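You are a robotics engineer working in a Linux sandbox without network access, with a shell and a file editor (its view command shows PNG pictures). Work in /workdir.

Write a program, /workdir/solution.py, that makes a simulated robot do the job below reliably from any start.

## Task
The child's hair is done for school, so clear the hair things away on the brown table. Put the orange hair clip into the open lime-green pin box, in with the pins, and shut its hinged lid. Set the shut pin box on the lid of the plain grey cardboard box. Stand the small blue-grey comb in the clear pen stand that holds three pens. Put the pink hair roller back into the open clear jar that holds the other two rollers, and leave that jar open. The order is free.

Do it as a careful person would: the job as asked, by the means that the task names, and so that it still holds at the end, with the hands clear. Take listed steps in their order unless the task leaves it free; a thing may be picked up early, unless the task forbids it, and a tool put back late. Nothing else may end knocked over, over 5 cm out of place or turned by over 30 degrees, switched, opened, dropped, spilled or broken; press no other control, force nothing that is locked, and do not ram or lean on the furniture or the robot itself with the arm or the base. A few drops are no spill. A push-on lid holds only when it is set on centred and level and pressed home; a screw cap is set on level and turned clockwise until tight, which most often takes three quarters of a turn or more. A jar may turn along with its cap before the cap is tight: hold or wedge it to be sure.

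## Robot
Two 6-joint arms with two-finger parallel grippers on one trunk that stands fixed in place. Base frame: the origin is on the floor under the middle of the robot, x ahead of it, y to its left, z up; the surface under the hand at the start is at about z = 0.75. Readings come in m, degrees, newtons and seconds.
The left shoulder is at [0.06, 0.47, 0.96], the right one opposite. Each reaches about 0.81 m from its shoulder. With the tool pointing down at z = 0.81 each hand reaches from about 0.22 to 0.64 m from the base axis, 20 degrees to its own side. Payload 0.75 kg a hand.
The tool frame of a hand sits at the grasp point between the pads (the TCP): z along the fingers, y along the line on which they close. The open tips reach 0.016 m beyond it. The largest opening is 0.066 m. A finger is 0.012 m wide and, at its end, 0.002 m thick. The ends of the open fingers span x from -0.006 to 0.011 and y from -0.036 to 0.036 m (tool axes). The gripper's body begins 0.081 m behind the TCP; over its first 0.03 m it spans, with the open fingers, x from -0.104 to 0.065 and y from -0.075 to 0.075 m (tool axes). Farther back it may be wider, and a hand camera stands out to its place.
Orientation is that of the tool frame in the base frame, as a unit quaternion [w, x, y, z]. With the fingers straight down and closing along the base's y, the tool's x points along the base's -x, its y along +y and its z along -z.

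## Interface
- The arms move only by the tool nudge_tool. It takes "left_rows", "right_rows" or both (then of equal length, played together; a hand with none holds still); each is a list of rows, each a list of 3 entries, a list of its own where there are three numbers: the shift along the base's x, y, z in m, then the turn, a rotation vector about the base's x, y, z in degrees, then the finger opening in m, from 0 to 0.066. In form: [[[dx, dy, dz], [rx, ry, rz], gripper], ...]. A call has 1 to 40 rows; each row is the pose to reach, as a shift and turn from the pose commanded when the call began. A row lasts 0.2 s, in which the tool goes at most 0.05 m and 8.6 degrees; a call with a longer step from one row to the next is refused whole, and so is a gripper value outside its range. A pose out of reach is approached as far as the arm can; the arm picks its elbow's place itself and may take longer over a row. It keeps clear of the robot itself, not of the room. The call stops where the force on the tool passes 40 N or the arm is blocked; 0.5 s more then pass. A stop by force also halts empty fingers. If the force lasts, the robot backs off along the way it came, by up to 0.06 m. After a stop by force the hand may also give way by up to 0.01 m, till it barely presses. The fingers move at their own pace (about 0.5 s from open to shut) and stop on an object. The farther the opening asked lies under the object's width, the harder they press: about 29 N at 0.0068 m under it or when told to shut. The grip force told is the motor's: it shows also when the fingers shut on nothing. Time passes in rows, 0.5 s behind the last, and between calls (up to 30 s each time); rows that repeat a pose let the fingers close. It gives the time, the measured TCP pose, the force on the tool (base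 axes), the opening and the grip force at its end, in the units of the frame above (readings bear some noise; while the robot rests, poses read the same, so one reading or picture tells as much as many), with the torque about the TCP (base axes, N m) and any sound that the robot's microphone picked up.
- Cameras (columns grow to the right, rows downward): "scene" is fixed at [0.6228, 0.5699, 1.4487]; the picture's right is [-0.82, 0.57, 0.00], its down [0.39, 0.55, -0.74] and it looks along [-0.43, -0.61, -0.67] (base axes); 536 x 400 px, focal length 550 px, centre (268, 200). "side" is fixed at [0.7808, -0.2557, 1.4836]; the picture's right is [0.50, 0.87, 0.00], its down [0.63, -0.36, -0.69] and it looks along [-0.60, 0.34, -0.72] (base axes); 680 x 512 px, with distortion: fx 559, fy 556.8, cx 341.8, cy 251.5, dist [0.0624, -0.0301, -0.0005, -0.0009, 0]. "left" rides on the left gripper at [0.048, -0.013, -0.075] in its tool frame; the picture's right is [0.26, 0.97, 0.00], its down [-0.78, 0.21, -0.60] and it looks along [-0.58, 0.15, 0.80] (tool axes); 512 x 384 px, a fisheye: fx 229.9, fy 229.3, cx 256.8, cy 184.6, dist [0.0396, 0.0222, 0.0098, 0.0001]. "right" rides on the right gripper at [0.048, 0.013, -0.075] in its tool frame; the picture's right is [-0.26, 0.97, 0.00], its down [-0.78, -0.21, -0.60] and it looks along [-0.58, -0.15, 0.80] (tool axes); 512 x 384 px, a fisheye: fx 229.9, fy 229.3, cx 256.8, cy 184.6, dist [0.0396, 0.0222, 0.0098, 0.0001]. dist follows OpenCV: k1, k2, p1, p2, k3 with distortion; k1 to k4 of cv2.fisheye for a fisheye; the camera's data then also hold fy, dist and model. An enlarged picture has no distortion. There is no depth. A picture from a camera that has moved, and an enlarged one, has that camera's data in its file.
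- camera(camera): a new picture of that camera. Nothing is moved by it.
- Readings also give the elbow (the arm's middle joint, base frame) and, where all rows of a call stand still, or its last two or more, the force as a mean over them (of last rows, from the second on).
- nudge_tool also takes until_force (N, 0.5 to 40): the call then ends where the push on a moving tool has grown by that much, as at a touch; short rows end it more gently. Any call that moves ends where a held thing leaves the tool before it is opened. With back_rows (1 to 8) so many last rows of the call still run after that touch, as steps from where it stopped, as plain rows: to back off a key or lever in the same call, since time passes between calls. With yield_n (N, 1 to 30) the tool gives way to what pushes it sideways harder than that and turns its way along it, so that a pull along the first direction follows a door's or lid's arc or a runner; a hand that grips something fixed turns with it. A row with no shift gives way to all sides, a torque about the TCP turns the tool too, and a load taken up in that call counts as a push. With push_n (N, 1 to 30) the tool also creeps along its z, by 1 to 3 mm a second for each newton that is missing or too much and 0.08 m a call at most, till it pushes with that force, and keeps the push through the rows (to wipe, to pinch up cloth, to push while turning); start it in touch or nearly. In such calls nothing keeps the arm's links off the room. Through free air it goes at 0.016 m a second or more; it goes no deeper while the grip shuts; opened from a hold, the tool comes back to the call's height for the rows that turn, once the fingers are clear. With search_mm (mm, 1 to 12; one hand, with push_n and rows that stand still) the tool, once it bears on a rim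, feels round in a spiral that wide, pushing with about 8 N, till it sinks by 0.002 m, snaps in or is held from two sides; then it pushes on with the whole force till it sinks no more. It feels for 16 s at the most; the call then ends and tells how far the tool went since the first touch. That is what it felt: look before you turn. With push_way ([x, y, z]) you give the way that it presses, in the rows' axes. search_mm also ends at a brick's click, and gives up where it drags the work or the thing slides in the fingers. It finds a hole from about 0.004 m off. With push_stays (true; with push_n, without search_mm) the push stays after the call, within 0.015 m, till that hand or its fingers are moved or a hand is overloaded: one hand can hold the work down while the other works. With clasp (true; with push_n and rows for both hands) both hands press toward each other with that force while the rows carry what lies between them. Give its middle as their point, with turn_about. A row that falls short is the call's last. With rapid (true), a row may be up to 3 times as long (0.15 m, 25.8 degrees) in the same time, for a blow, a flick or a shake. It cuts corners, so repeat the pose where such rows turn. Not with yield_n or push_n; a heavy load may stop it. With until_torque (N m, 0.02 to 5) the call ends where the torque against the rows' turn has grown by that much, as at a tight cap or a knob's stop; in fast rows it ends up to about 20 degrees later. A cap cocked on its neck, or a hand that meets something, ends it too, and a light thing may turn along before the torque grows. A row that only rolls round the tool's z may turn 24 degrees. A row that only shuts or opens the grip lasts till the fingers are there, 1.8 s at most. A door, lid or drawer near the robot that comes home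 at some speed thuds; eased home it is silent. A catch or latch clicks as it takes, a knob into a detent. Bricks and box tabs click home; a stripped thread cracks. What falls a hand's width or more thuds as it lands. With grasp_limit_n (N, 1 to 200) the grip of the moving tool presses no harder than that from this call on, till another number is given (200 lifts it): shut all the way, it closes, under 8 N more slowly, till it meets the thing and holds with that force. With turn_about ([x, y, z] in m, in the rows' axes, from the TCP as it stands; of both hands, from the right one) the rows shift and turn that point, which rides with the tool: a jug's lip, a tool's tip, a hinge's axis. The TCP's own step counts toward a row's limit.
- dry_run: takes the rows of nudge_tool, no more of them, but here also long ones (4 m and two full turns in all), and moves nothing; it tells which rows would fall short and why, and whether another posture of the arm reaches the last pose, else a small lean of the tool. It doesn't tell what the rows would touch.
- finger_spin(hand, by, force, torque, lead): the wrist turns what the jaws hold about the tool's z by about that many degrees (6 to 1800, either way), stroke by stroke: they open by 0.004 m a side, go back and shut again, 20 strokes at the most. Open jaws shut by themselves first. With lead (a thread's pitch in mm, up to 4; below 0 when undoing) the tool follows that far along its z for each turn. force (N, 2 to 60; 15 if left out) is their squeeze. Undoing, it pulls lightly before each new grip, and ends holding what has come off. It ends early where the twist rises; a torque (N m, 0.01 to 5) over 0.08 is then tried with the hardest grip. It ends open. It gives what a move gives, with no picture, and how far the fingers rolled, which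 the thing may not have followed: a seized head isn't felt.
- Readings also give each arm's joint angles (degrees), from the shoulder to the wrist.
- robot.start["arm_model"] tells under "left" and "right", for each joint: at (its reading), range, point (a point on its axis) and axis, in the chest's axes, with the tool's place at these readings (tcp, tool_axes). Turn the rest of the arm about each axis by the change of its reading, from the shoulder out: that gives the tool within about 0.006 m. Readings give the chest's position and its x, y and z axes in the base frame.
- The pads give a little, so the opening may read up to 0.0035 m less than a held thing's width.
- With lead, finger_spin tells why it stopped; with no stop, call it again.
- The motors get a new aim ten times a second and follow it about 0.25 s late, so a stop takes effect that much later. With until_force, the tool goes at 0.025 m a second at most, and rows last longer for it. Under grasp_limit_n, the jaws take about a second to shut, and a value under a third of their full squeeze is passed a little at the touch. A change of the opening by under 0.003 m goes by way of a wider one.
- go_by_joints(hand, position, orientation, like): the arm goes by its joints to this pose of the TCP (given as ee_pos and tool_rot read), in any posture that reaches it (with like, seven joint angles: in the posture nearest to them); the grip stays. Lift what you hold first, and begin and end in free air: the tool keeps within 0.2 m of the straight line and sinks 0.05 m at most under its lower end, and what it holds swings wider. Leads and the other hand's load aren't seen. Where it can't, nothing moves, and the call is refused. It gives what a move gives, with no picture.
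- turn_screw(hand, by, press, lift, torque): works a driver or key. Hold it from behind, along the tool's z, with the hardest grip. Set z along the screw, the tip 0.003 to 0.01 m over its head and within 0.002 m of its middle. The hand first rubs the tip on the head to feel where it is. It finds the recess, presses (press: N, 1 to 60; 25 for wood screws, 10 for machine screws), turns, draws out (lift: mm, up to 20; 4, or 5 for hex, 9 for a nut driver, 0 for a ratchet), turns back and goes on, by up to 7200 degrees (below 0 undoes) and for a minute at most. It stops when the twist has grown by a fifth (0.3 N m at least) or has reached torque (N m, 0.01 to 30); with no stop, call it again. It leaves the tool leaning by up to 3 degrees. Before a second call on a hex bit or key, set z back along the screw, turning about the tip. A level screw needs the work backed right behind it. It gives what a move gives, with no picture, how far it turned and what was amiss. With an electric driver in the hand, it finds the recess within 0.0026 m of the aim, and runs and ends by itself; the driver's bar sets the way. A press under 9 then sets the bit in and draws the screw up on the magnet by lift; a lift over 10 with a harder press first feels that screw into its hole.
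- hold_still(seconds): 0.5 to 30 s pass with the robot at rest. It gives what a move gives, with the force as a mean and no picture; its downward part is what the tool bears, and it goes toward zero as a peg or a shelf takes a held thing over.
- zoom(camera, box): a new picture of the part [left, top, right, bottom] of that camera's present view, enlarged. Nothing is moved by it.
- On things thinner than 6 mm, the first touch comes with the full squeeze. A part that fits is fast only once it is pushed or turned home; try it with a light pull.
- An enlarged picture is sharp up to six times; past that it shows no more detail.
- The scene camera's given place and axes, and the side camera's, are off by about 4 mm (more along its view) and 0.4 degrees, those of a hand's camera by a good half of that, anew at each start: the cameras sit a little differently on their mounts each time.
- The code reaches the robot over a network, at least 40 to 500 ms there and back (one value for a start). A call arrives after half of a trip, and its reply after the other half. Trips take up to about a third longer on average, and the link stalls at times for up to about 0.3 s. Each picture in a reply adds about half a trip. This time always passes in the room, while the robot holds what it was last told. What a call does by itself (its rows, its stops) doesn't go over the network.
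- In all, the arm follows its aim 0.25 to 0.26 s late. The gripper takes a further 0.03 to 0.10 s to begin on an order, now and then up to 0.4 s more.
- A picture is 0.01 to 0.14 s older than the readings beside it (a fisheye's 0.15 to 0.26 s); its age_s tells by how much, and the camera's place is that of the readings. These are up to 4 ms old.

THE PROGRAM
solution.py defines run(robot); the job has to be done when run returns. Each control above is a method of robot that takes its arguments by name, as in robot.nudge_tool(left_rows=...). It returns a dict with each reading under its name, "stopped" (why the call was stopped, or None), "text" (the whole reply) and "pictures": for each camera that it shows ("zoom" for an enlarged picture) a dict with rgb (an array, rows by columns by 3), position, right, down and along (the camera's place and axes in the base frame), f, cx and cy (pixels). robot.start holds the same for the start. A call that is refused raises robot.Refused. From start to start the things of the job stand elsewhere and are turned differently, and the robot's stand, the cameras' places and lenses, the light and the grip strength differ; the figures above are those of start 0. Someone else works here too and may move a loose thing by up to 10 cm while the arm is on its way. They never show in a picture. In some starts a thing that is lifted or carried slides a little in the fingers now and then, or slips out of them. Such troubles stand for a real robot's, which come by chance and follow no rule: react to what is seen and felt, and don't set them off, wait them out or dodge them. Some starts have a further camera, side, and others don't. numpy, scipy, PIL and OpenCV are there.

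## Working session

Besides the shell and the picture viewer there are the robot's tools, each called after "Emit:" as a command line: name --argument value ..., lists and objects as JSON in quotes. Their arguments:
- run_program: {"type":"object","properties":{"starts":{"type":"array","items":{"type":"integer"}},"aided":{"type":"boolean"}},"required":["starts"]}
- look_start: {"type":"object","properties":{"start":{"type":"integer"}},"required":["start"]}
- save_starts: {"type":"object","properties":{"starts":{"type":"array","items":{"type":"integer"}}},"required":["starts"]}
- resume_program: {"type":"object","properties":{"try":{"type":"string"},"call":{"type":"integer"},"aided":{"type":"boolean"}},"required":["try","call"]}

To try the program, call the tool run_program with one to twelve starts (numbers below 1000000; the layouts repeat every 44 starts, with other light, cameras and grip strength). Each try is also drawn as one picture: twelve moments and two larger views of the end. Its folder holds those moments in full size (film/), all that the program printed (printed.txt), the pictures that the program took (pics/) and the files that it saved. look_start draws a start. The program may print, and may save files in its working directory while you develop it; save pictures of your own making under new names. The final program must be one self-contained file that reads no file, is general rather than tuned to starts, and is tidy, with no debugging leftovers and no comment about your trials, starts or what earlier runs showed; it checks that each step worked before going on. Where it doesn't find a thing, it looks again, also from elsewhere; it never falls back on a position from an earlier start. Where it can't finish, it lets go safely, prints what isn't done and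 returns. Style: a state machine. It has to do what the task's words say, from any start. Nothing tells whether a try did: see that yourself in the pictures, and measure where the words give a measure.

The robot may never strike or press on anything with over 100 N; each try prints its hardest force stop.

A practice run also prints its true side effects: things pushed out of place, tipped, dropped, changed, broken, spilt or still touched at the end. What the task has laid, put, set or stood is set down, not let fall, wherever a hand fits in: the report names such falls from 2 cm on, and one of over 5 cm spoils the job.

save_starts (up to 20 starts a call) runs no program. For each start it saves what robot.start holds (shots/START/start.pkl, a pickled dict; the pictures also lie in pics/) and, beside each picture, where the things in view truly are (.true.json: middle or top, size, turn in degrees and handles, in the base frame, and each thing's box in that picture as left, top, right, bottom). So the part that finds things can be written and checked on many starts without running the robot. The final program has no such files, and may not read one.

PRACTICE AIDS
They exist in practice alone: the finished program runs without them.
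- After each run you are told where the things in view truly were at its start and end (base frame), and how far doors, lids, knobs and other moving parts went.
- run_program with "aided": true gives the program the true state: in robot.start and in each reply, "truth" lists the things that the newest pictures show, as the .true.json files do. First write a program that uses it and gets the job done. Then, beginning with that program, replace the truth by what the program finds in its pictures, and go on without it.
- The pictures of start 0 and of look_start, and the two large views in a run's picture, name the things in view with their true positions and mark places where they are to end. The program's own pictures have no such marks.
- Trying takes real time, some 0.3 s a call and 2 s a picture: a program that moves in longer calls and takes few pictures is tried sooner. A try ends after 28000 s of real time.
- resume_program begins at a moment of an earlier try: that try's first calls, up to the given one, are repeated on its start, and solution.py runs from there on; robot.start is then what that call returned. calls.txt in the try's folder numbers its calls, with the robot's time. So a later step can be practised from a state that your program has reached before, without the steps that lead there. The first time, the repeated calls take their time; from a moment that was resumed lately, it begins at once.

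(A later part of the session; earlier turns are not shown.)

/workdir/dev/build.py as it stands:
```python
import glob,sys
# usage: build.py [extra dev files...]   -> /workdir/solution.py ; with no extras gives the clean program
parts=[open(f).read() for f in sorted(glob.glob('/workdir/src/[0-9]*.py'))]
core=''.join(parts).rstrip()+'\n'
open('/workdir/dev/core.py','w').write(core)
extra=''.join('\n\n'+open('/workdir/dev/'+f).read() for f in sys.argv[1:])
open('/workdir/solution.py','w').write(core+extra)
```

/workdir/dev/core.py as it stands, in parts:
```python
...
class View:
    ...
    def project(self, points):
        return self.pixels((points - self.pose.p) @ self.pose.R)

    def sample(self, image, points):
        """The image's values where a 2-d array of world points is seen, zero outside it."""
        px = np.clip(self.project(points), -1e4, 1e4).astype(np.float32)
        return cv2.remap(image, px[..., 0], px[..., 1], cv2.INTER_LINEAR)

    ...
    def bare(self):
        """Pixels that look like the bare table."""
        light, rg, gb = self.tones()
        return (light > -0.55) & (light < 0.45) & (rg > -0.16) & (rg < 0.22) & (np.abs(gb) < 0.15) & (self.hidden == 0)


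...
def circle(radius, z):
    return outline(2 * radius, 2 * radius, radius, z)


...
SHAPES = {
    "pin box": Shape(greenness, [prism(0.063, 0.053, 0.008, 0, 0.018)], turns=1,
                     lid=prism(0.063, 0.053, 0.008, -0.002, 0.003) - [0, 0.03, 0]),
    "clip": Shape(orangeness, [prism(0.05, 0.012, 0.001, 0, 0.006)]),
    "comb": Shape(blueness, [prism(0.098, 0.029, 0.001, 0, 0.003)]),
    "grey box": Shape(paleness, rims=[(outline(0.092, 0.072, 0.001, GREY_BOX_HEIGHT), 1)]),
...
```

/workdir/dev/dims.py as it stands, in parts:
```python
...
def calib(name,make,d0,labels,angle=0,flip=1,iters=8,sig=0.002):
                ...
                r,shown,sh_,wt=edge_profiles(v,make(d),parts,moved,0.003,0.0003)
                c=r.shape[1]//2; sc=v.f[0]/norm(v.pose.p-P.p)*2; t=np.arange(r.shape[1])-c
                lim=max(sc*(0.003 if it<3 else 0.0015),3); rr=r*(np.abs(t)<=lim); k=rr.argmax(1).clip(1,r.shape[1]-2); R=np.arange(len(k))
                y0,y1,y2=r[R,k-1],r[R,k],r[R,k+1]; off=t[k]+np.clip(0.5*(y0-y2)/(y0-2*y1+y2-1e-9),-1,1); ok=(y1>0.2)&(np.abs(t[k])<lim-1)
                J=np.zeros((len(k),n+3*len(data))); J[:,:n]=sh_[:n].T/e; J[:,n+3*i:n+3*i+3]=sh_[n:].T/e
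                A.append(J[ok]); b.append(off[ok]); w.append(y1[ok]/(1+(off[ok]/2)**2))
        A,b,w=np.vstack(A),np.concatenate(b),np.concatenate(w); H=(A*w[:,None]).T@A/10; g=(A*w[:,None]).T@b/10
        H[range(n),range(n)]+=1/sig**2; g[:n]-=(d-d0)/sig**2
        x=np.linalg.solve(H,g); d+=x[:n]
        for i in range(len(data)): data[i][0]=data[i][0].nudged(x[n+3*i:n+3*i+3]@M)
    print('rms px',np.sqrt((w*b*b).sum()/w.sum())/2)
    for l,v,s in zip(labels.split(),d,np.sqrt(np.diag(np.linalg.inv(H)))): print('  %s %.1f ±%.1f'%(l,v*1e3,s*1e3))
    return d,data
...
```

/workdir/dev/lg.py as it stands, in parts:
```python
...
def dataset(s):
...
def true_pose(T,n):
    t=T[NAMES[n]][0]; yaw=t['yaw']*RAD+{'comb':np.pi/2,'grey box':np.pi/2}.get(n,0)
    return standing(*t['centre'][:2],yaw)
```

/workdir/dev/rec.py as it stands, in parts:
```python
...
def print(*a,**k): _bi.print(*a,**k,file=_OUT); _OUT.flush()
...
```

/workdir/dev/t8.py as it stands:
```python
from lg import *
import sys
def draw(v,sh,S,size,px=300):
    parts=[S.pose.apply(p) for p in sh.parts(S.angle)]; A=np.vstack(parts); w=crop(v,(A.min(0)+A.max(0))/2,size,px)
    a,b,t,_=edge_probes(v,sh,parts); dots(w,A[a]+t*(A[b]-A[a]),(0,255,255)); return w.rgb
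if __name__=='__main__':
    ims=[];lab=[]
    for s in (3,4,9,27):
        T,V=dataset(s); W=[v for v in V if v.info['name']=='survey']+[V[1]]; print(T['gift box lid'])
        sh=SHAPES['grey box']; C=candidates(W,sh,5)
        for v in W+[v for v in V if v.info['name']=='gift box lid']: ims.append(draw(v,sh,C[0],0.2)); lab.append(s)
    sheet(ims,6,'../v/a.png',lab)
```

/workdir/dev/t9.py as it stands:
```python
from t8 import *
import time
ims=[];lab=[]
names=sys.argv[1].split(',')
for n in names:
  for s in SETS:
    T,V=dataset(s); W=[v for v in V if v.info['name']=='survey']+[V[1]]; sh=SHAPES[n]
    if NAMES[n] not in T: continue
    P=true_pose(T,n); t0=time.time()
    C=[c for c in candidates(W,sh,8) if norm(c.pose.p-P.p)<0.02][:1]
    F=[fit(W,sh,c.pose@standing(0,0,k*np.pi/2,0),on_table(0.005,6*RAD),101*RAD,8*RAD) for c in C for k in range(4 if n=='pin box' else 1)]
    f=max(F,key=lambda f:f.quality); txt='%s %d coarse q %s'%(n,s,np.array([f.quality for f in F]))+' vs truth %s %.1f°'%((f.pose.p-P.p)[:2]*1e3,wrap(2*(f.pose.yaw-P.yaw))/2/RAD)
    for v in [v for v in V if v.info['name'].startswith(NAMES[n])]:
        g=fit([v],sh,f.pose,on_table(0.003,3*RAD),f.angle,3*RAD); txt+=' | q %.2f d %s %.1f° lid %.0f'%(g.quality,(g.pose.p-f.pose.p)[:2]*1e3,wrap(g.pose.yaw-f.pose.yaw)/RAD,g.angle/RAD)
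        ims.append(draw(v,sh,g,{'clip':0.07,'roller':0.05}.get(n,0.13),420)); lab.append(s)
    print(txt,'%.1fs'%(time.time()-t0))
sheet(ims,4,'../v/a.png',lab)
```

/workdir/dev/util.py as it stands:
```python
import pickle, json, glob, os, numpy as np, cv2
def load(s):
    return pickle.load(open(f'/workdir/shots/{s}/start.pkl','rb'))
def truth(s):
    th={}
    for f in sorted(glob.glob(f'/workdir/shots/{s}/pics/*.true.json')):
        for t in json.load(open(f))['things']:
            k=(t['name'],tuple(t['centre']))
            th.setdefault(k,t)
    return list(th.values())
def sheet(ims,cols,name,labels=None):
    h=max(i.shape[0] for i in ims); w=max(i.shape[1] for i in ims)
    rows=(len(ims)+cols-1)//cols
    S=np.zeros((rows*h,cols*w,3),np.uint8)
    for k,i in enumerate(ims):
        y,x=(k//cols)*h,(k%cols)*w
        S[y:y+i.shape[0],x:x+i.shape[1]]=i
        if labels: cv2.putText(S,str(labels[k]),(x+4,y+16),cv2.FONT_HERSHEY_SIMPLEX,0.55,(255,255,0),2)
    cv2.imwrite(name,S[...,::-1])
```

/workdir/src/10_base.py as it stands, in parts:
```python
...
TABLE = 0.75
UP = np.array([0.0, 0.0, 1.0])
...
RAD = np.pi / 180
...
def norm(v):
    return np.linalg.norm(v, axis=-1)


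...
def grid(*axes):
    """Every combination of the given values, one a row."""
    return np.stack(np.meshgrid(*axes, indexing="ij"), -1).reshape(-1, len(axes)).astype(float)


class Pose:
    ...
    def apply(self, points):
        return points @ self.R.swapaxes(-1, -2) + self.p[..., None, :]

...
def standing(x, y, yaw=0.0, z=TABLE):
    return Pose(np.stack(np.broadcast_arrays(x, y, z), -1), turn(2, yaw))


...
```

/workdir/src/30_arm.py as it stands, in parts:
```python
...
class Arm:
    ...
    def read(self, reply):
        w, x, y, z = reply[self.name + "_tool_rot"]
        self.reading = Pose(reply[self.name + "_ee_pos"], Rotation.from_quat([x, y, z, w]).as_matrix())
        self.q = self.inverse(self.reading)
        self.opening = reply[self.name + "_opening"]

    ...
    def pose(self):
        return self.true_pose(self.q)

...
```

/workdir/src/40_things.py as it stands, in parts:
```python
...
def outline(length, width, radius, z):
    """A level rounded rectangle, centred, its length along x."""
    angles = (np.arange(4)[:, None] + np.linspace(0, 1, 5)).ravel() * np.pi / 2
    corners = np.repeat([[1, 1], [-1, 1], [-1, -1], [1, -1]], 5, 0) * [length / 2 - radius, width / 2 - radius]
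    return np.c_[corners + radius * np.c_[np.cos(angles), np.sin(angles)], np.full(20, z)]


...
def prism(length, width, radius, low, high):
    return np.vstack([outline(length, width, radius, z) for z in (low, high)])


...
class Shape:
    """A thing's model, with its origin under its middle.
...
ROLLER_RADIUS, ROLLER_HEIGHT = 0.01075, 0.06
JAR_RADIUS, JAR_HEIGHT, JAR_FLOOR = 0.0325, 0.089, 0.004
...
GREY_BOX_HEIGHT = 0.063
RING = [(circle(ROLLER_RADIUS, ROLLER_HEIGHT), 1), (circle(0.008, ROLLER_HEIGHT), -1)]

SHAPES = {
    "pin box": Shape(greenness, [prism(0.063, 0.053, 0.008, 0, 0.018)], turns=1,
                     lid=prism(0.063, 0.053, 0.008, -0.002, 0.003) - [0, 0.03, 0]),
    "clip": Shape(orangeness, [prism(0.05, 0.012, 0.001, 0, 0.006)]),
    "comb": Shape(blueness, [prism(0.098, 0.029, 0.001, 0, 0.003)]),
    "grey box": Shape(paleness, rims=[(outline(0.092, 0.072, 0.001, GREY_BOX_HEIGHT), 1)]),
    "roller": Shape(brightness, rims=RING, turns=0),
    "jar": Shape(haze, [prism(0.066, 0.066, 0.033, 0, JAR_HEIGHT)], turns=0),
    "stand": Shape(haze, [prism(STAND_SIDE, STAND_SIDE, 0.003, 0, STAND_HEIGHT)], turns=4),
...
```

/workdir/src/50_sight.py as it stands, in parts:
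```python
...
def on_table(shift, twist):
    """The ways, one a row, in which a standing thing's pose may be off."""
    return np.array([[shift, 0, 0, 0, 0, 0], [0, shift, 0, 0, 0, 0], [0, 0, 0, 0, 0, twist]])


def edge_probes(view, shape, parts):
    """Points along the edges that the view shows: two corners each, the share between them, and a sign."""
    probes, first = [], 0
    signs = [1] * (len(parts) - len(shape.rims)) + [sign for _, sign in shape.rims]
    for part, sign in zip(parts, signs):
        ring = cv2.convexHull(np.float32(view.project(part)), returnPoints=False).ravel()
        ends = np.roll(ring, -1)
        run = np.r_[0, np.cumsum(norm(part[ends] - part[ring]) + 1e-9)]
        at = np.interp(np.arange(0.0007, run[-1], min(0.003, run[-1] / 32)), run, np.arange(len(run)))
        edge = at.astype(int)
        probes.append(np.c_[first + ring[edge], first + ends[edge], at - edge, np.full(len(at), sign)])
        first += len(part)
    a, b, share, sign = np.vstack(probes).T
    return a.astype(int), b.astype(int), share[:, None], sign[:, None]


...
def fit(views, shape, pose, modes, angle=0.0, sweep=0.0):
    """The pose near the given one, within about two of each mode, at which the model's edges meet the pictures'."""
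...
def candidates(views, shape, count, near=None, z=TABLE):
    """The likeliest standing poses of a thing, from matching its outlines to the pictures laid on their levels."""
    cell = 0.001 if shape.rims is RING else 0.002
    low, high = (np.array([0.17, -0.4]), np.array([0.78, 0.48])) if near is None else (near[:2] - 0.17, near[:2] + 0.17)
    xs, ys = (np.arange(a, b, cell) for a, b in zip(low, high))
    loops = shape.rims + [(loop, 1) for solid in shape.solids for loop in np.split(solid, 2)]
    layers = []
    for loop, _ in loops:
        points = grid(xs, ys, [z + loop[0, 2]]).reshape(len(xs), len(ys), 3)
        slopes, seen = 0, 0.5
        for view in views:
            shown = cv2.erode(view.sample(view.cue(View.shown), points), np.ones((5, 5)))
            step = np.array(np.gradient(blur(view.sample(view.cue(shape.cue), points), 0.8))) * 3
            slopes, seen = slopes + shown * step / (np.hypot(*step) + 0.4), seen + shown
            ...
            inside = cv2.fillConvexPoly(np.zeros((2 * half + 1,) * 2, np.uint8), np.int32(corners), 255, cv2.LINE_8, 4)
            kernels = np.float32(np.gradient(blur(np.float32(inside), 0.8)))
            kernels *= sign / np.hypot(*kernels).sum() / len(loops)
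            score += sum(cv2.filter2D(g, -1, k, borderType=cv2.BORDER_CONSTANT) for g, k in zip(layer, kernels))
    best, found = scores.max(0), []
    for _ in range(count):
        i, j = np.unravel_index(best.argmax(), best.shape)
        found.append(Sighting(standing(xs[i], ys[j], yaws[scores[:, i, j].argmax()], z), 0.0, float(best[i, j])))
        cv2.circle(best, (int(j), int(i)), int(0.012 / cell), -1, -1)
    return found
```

View /workdir/v/a.png

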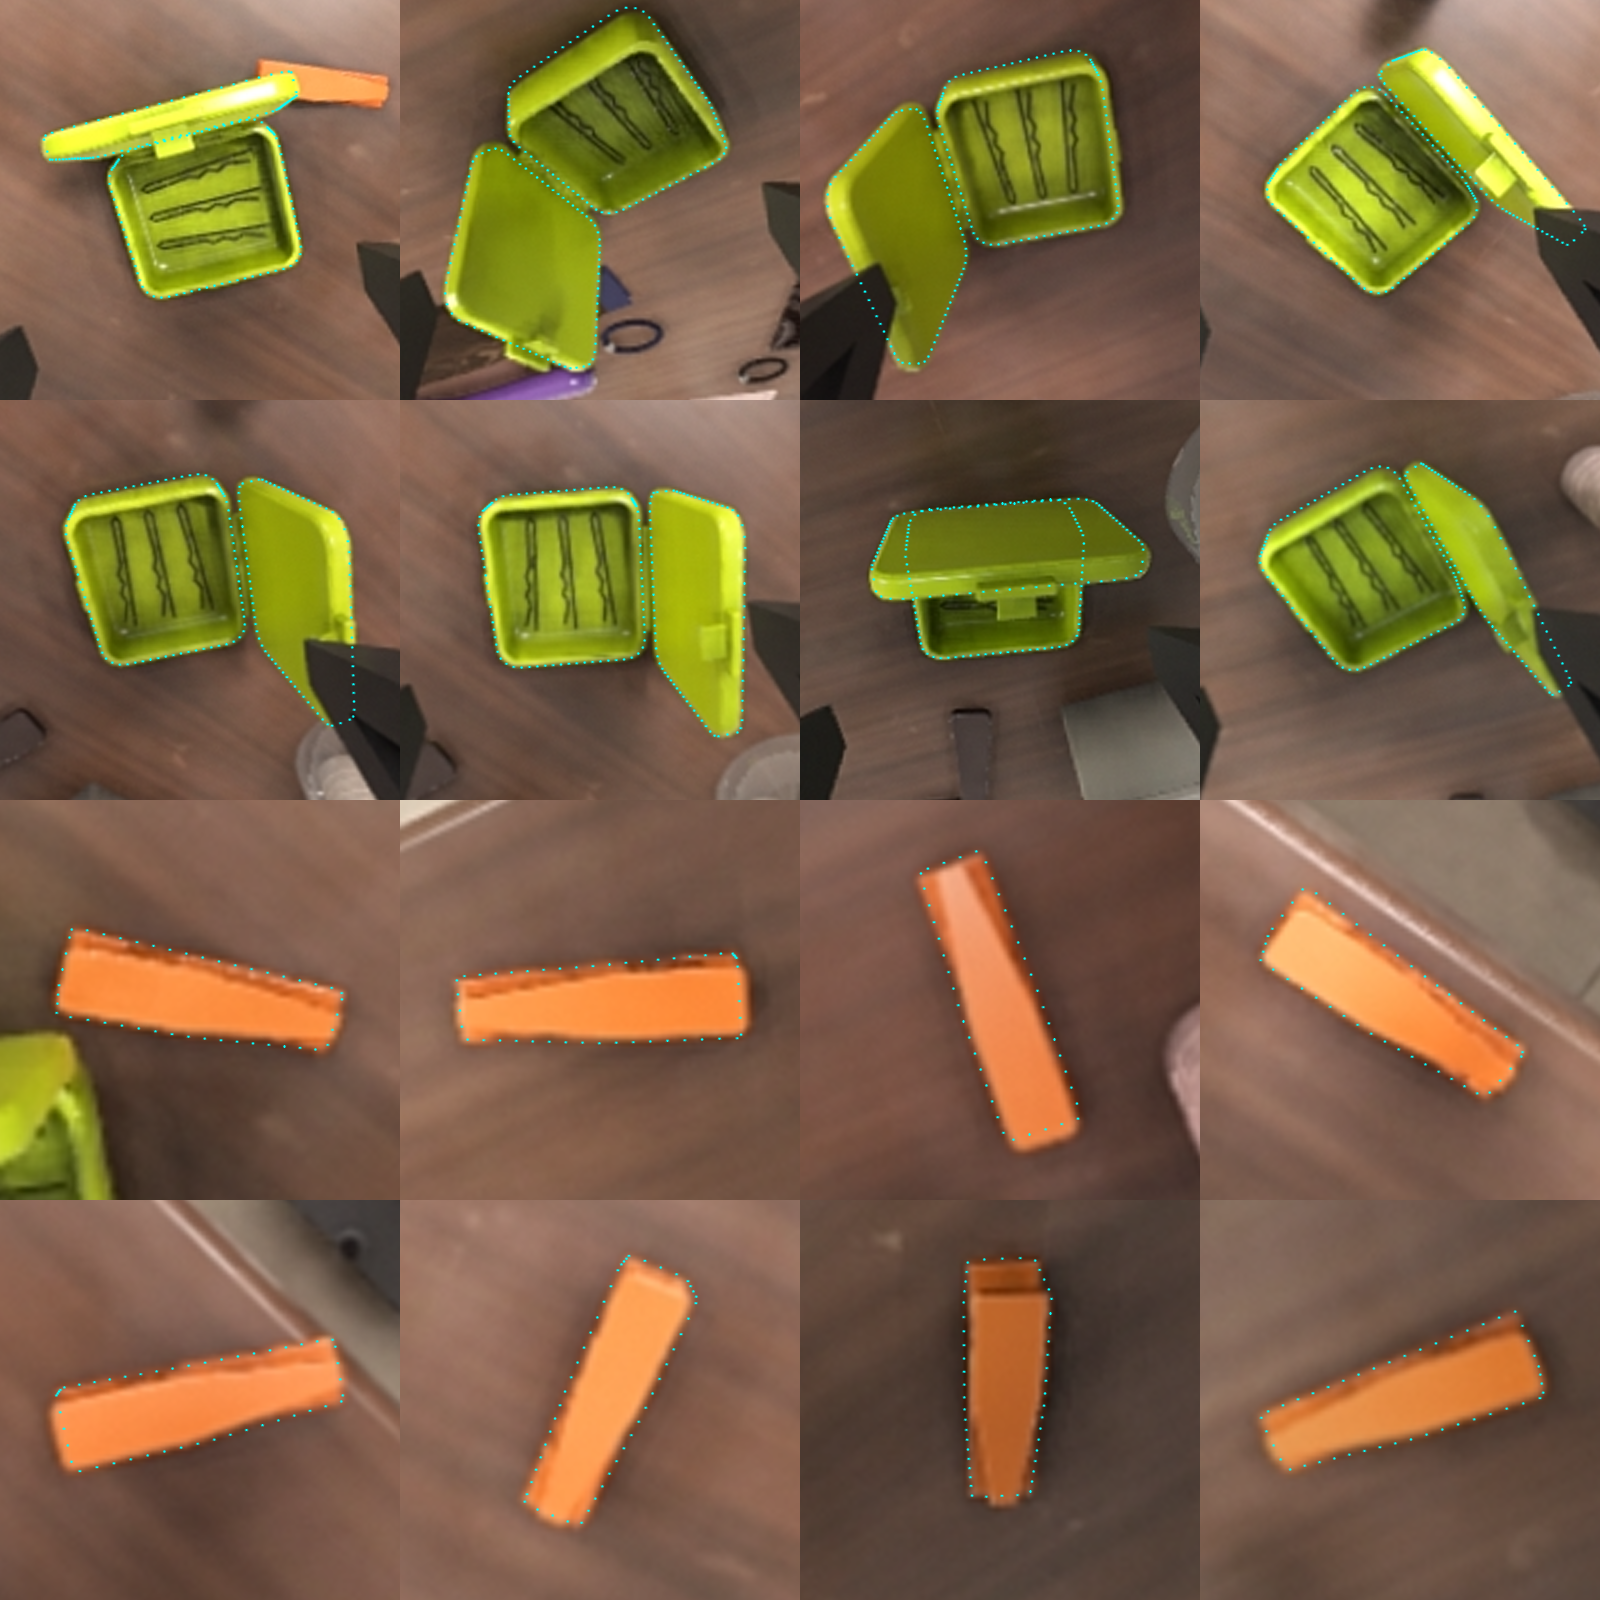

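```bash
cd /workdir; python3 - <<'E'
p='src/40_things.py'; s=open(p).read()
s=s.replace('''[prism(0.063, 0.053, 0.008, 0, 0.018)], turns=1,
                     lid=prism(0.063, 0.053, 0.008, -0.002, 0.003) - [0, 0.03, 0]),''','''[prism(0.0625, 0.0557, 0.0078, 0, 0.02)], turns=1,
                     lid=prism(0.064, 0.057, 0.0078, 0.001, 0.0067) - [0, 0.0306, 0]),''')
s=s.replace('''Shape(orangeness, [prism(0.05, 0.012, 0.001, 0, 0.006)]),''','''Shape(orangeness, [np.vstack([outline(0.05, 0.0115, 0.0005, 0), CLIP_JAW])], turns=1),''')
s=s.replace('''RING = ''','''CLIP_JAW = np.array([[x, side * y, z] for side in (1, -1)
                     for x, y, z in ((-0.0245, 0.0066, 0.012), (0, 0.0066, 0.0075), (0.025, 0.0055, 0.0025))])
RING = ''')
open(p,'w').write(s)
p='src/50_sight.py'; s=open(p).read()
s=s.replace("[(loop, 1) for solid in shape.solids for loop in np.split(solid, 2)]","[(solid[:20] * [1, 1, 0] + level * UP, 1) for solid in shape.solids\n                          for level in {0, round(solid[20:, 2].mean(), 3)}]")
s=s.replace("int(0.012 / cell)","max(int(0.012 / cell), half // 2)")
open(p,'w').write(s)
E
python3 dev/build.py; cd dev; sed -i 's/,420))/,300))/; s/sheet(ims,4/sheet(ims,6/' t9.py; python3 t9.py 'jar,stand'
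```

```text
jar 0 coarse q [0.55] vs truth [0.06 4.84] -88.3° | q 0.41 d [0.13 1.09] 0.0° lid 96 | q 0.60 d [-0.85 -0.27] 0.1° lid 97 0.3s
jar 3 coarse q [0.44] vs truth [-9.39  1.95] 44.1° | q 0.38 d [-0.14  0.84] -1.5° lid 100 | q 0.63 d [-0.57  0.28] 0.5° lid 100 0.3s
jar 4 coarse q [0.48] vs truth [-2.25 -6.55] 47.2° | q 0.26 d [ 1.35 -1.06] -3.7° lid 102 | q 0.59 d [-0.76  0.3 ] -1.3° lid 101 0.2s
jar 5 coarse q [0.5] vs truth [5.4  1.75] 88.9° | q 0.46 d [0.55 1.1 ] 1.4° lid 101 | q 0.59 d [-1.18  0.27] -0.9° lid 102 0.2s
jar 9 coarse q [0.45] vs truth [-8.36 -8.7 ] 87.2° | q 0.49 d [-0.18  0.81] -0.4° lid 101 | q 0.62 d [-1.21 -0.2 ] 1.8° lid 101 0.2s
jar 14 coarse q [0.44] vs truth [ 3.9  -5.75] -89.2° | q 0.46 d [0.87 0.48] 0.4° lid 103 | q 0.58 d [-0.78 -1.38] -1.4° lid 103 0.2s
jar 20 coarse q [0.47] vs truth [-6.05 -2.71] 41.4° | q 0.28 d [-0.46 -0.1 ] 0.2° lid 102 | q 0.60 d [-1.18  0.6 ] 0.3° lid 101 0.2s
jar 27 coarse q [0.37] vs truth [ 1.6  -7.17] 43.7° | q 0.28 d [0.45 1.53] 0.6° lid 100 | q 0.59 d [-0.09 -0.02] -0.7° lid 100 0.2s
stand 0 coarse q [0.43] vs truth [-0.03  3.73] 89.3° | q 0.45 d [0.73 0.55] 1.2° lid 100 | q 0.55 d [0.3  0.08] 0.6° lid 100 0.5s
stand 3 coarse q [0.35] vs truth [-9.81  3.25] -88.7° | q 0.36 d [1.19 1.04] -2.0° lid 102 | q 0.54 d [0.77 0.85] -0.8° lid 103 0.5s
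stand 4 coarse q [0.39] vs truth [-2.32 -5.59] -89.2° | q 0.32 d [ 0.07 -0.09] -0.7° lid 101 | q 0.56 d [0.19 0.25] -1.2° lid 102 0.5s
stand 5 coarse q [0.49] vs truth [5.78 1.3 ] 89.4° | q 0.44 d [ 0.04 -0.03] 0.7° lid 100 | q 0.50 d [ 0.04 -0.32] -0.4° lid 101 0.5s
stand 9 coarse q [0.4] vs truth [-8.08 -8.03] -90.0° | q 0.49 d [ 0.54 -0.54] -0.2° lid 99 | q 0.49 d [ 0.58 -1.39] -1.4° lid 99 0.5s
stand 14 coarse q [0.45] vs truth [ 4.29 -7.77] 89.7° | q 0.48 d [0.24 0.86] 0.6° lid 102 | q 0.51 d [-0.39  0.04] 0.4° lid 100 0.5s
stand 20 coarse q [0.39] vs truth [-6.78 -2.2 ] 89.7° | q 0.33 d [ 0.99 -0.42] 0.7° lid 103 | q 0.57 d [1.01 0.01] 0.1° lid 102 0.5s
stand 27 coarse q [0.36] vs truth [ 0.95 -7.66] -89.6° | q 0.30 d [1.38 0.08] -0.6° lid 103 | q 0.51 d [1.48 0.5 ] 0.5° lid 103 0.5s
```

View /workdir/v/a.png

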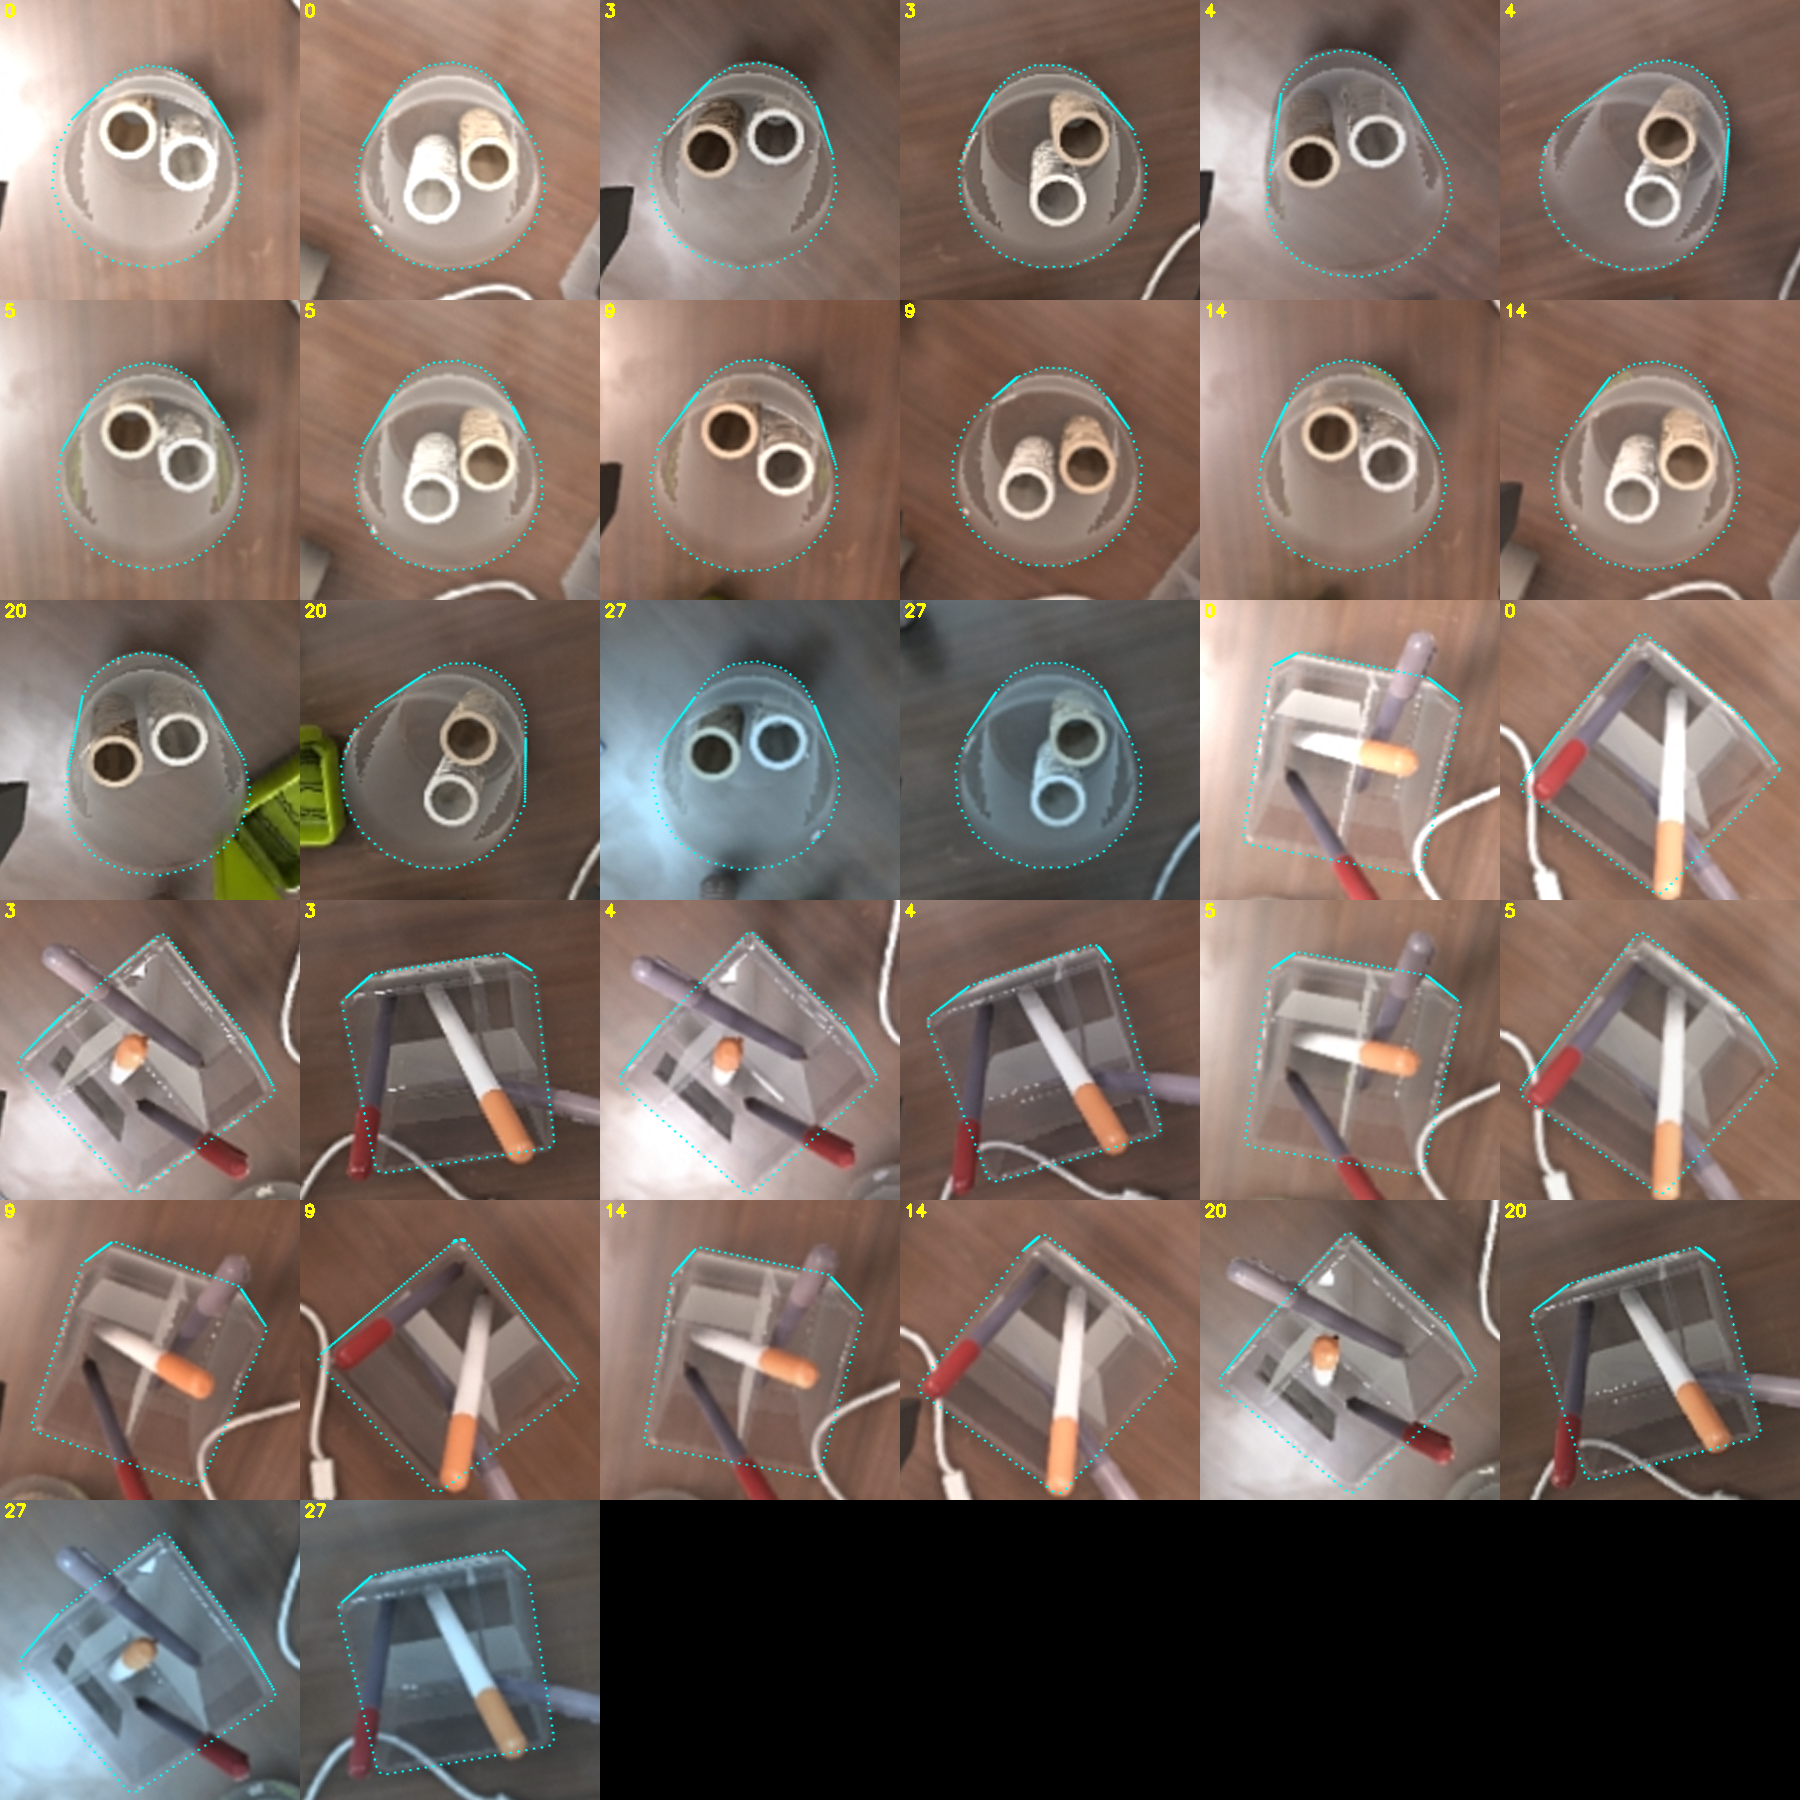

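```bash
cd /workdir; python3 - <<'E'
p='src/50_sight.py'; s=open(p).read()
s=s.replace('''        ring = cv2.convexHull(np.float32(view.project(part)), returnPoints=False).ravel()
        ends = np.roll(ring, -1)
        run = np.r_[0, np.cumsum(norm(part[ends] - part[ring]) + 1e-9)]
        at = np.interp(np.arange(0.0007, run[-1], min(0.003, run[-1] / 32)), run, np.arange(len(run)))
''','''        px = np.float32(view.project(part))
        ring = cv2.convexHull(px, returnPoints=False).ravel()
        ends = np.roll(ring, -1)
        run = np.r_[0, np.cumsum(norm(px[ends] - px[ring]) + 1e-3)]
        count = max(int(norm(np.ptp(part, axis=0)) / 0.0013), 32)
        at = np.interp((np.arange(count) + 0.5) / count * run[-1], run, np.arange(len(run)))
''')
open(p,'w').write(s)
E
python3 dev/build.py; cd dev; cat > dims2.py <<'E'
from dims import *
print('jar'); d,data=calib('jar',lambda d:Shape(haze,[np.vstack([circle(d[0],0),circle(d[1],d[2])])]),[0.033,0.032,0.089],'r0 r1 h')
import pickle
# roller rings in the jar
for P,Vs in data:
    C=[c for c in candidates(Vs,SHAPES['roller'],4,near=P.p,z=TABLE+0.004) if norm((c.pose.p-P.p)[:2])<0.03]
    F=[fit(Vs[-2:],SHAPES['roller'],c.pose,on_table(0.002,0)) for c in C]
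    print([('%.2f'%c.quality,'%.2f'%f.quality,(f.pose.p-P.p)[:2]*1e3) for c,f in zip(C,F)])
print('stand'); d,data=calib('stand',lambda d:Shape(haze,[np.vstack([outline(d[0],d[0],d[3],0),outline(d[1],d[1],d[3],d[2])])]),[0.068,0.068,0.077,0.003],'s0 s1 h r')
for top in (0.05,0.06,0.07):
  print('top',top)
  for P,Vs in data:
    div=Shape(haze,[grid([0.002,0.004],[-0.032,0.032],[0.003,top]),grid([-0.032,0.003],[0.0145,0.0165],[0.003,top])])
    print(np.array([[fit(W,div,P@standing(0,0,np.pi/2+k*np.pi/2,0),on_table(0.0006,0.3*RAD)).quality for k in range(4)] for W in (Vs[:-2],Vs[-2:-1],Vs[-1:])]).ravel())
print('comb'); calib('comb',lambda d:Shape(blueness,[prism(d[0],d[1],0.001,0,0.003)]),[0.098,0.029],'L W')
print('roller'); calib('roller',lambda d:Shape(brightness,rims=[(circle(d[0],d[2]),1),(circle(d[1],d[2]),-1)]),[0.0107,0.008,0.06],'ro ri h')
E
sed -i 's/; print(s,k,\[round.*$//' dims.py;  sed -i 's/x=np.linalg.solve(H,g)/H+=np.eye(len(H))*30; x=np.linalg.solve(H,g)/' dims.py; python3 dims2.py
```

```text
jar
rms px 0.37702700307408404
  r0 33.5 ±0.1
  r1 32.5 ±0.1
  h 87.9 ±0.3
[('0.13', '0.40', array([-7.52, 13.75])), ('0.12', '0.29', array([15.32,  0.05])), ('0.05', '0.12', array([10.03, 17.28]))]
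[('0.15', '0.49', array([10.77, 10.83])), ('0.15', '0.47', array([-15.35,   4.31])), ('0.05', '0.19', array([-5.12, 19.98])), ('0.04', '0.11', array([ 0.84, -4.44]))]
[('0.16', '0.45', array([11.35, 10.67])), ('0.15', '0.47', array([-14.95,   4.25])), ('0.05', '0.12', array([ 1.33, -4.73]))]
[('0.14', '0.44', array([-7.55, 13.97])), ('0.13', '0.37', array([15.24,  0.06])), ('0.05', '0.13', array([10.45, 17.64])), ('0.03', '0.09', array([ 20.5 , -17.63]))]
[('0.15', '0.46', array([15.23, -0.13])), ('0.14', '0.48', array([-7.77, 14.13])), ('0.04', '0.15', array([-2.63, -3.18]))]
[('0.13', '0.43', array([-7.78, 13.6 ])), ('0.12', '0.40', array([15.01,  0.05])), ('0.05', '0.13', array([ 9.65, 17.23]))]
[('0.15', '0.49', array([-15.28,   4.12])), ('0.15', '0.48', array([10.71, 10.75])), ('0.04', '0.12', array([ 0.95, -5.  ]))]
[('0.14', '0.46', array([10.94, 10.7 ])), ('0.14', '0.43', array([-15.  ,   4.11])), ('0.05', '0.17', array([-5.23, 18.6 ]))]
stand
rms px 0.34464336047764804
  s0 68.6 ±0.2
  s1 68.8 ±0.3
  h 76.9 ±0.4
  r 3.1 ±0.5
top 0.05
[0.16 0.07 0.1  0.12 0.33 0.03 0.01 0.18 0.18 0.06 0.13 0.1 ]
[0.15 0.09 0.08 0.15 0.23 0.01 0.14 0.13 0.24 0.09 0.03 0.1 ]
[0.11 0.08 0.09 0.1  0.24 0.03 0.14 0.14 0.23 0.17 0.06 0.2 ]
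[0.14 0.08 0.08 0.06 0.37 0.03 0.05 0.09 0.19 0.06 0.12 0.12]
[0.25 0.12 0.08 0.1  0.39 0.07 0.08 0.06 0.27 0.08 0.11 0.09]
[0.16 0.09 0.09 0.09 0.36 0.07 0.09 0.08 0.21 0.09 0.08 0.09]
[0.11 0.09 0.1  0.11 0.26 0.06 0.12 0.14 0.19 0.15 0.04 0.14]
[0.14 0.09 0.08 0.13 0.16 0.01 0.12 0.07 0.16 0.14 0.06 0.13]
top 0.06
[0.18 0.09 0.1  0.12 0.39 0.1  0.02 0.13 0.24 0.07 0.14 0.09]
[0.15 0.12 0.09 0.14 0.28 0.05 0.12 0.1  0.24 0.09 0.04 0.09]
[0.13 0.1  0.09 0.11 0.26 0.06 0.14 0.12 0.23 0.16 0.08 0.17]
[0.16 0.11 0.09 0.05 0.42 0.07 0.04 0.07 0.24 0.07 0.13 0.11]
[0.26 0.12 0.08 0.09 0.43 0.08 0.1  0.03 0.38 0.09 0.12 0.06]
[0.18 0.08 0.09 0.08 0.41 0.06 0.12 0.07 0.29 0.08 0.07 0.09]
[0.12 0.1  0.11 0.1  0.27 0.09 0.11 0.12 0.2  0.15 0.06 0.11]
[0.13 0.1  0.11 0.12 0.19 0.02 0.12 0.08 0.17 0.13 0.07 0.12]
top 0.07
[0.19 0.08 0.09 0.11 0.37 0.09 0.03 0.12 0.28 0.07 0.14 0.08]
[0.16 0.13 0.07 0.13 0.27 0.06 0.11 0.12 0.27 0.1  0.04 0.08]
[0.11 0.1  0.1  0.12 0.24 0.08 0.12 0.12 0.28 0.16 0.08 0.13]
[0.17 0.09 0.11 0.06 0.4  0.07 0.07 0.06 0.28 0.09 0.13 0.1 ]
[0.27 0.11 0.1  0.08 0.42 0.06 0.07 0.03 0.39 0.11 0.13 0.05]
[0.16 0.09 0.12 0.09 0.37 0.05 0.08 0.06 0.3  0.08 0.07 0.07]
[0.11 0.1  0.11 0.1  0.24 0.1  0.1  0.12 0.24 0.14 0.06 0.09]
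[0.15 0.1  0.1  0.12 0.21 0.02 0.1  0.08 0.19 0.11 0.08 0.1 ]
comb
rms px 0.36612955961169685
  L 97.4 ±0.3
  W 28.6 ±0.1
roller
rms px 0.37374442741124586
  ro 11.6 ±0.1
  ri 8.1 ±0.1
  h 59.3 ±0.2
```

```bash
cd /workdir; python3 - <<'E'
p='src/40_things.py'; s=open(p).read()
s=s.replace("Shape(haze, [prism(0.066, 0.066, 0.033, 0, JAR_HEIGHT)], turns=0)","Shape(haze, [np.vstack([circle(0.0335, 0), circle(0.0325, 0.088)])], turns=0)")
s=s.replace("RING = [(circle(ROLLER_RADIUS, ROLLER_HEIGHT), 1)","RING = [(circle(0.0114, ROLLER_HEIGHT), 1)")
s=s.replace("prism(0.098, 0.029, 0.001, 0, 0.003)","prism(0.0977, 0.0288, 0.001, 0, 0.003)")
open(p,'w').write(s)
E
python3 dev/build.py; cd dev; cat > t10.py <<'E'
from lg import *
import time
ims=[];lab=[]
for s in (0,3,9,27):
    T,V=dataset(s); W=[v for v in V if v.info['name']=='survey']+[V[1]]; t0=time.time()
    xs,ys,zs=np.arange(0.18,0.8,0.004),np.arange(-0.4,0.52,0.004),TABLE+np.arange(0.002,0.14,0.005)
    P=grid(xs,ys,zs).reshape(len(xs),-1,3); free=0
    for v in W: free=free+(v.sample(cv2.erode(v.bare().astype(np.uint8),np.ones((2,2)))*255,P)>250)
    occ=(free==0).reshape(len(xs),len(ys),len(zs)); H=np.cumprod(occ,2).sum(2)*0.005
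    im=cv2.applyColorMap(np.uint8(H/0.14*255),cv2.COLORMAP_TURBO)[::-1,::-1,::-1]; ims.append(cv2.resize(im,None,fx=2,fy=2,interpolation=0)); lab.append(s); print(time.time()-t0)
    S=true_pose(T,'stand'); S=fit(W,SHAPES['stand'],S,on_table(0.008,2*RAD)).pose@standing(0,0,np.pi/2,0)
    for WW in (W,W+[v for v in V if v.info['name']=='pen stand']):
        g=np.arange(-0.077,0.077,0.002); zs=np.arange(0.08,0.135,0.002); P=S.apply(grid(g,g,zs)).reshape(len(g),-1,3); free=0
        for v in WW: free=free+(v.sample(v.bare().astype(np.uint8)*255,P)>250)
        occ=(free==0).reshape(len(g),len(g),len(zs)); H=(occ*zs).max(2)
        im=cv2.applyColorMap(np.uint8(np.clip(H-0.07,0,1)/0.07*255),cv2.COLORMAP_TURBO)[::-1,::-1,::-1]; im=cv2.resize(im,None,fx=4,fy=4,interpolation=0).copy()
        cv2.rectangle(im,(152-68,152-68),(152+68,152+68),(255,255,255)); ims.append(im); lab.append(len(WW))
sheet(ims,3,'../v/a.png',lab)
E
python3 t10.py
```

```text
0.3823566436767578
0.3118550777435303
0.3022027015686035
0.30397939682006836
```

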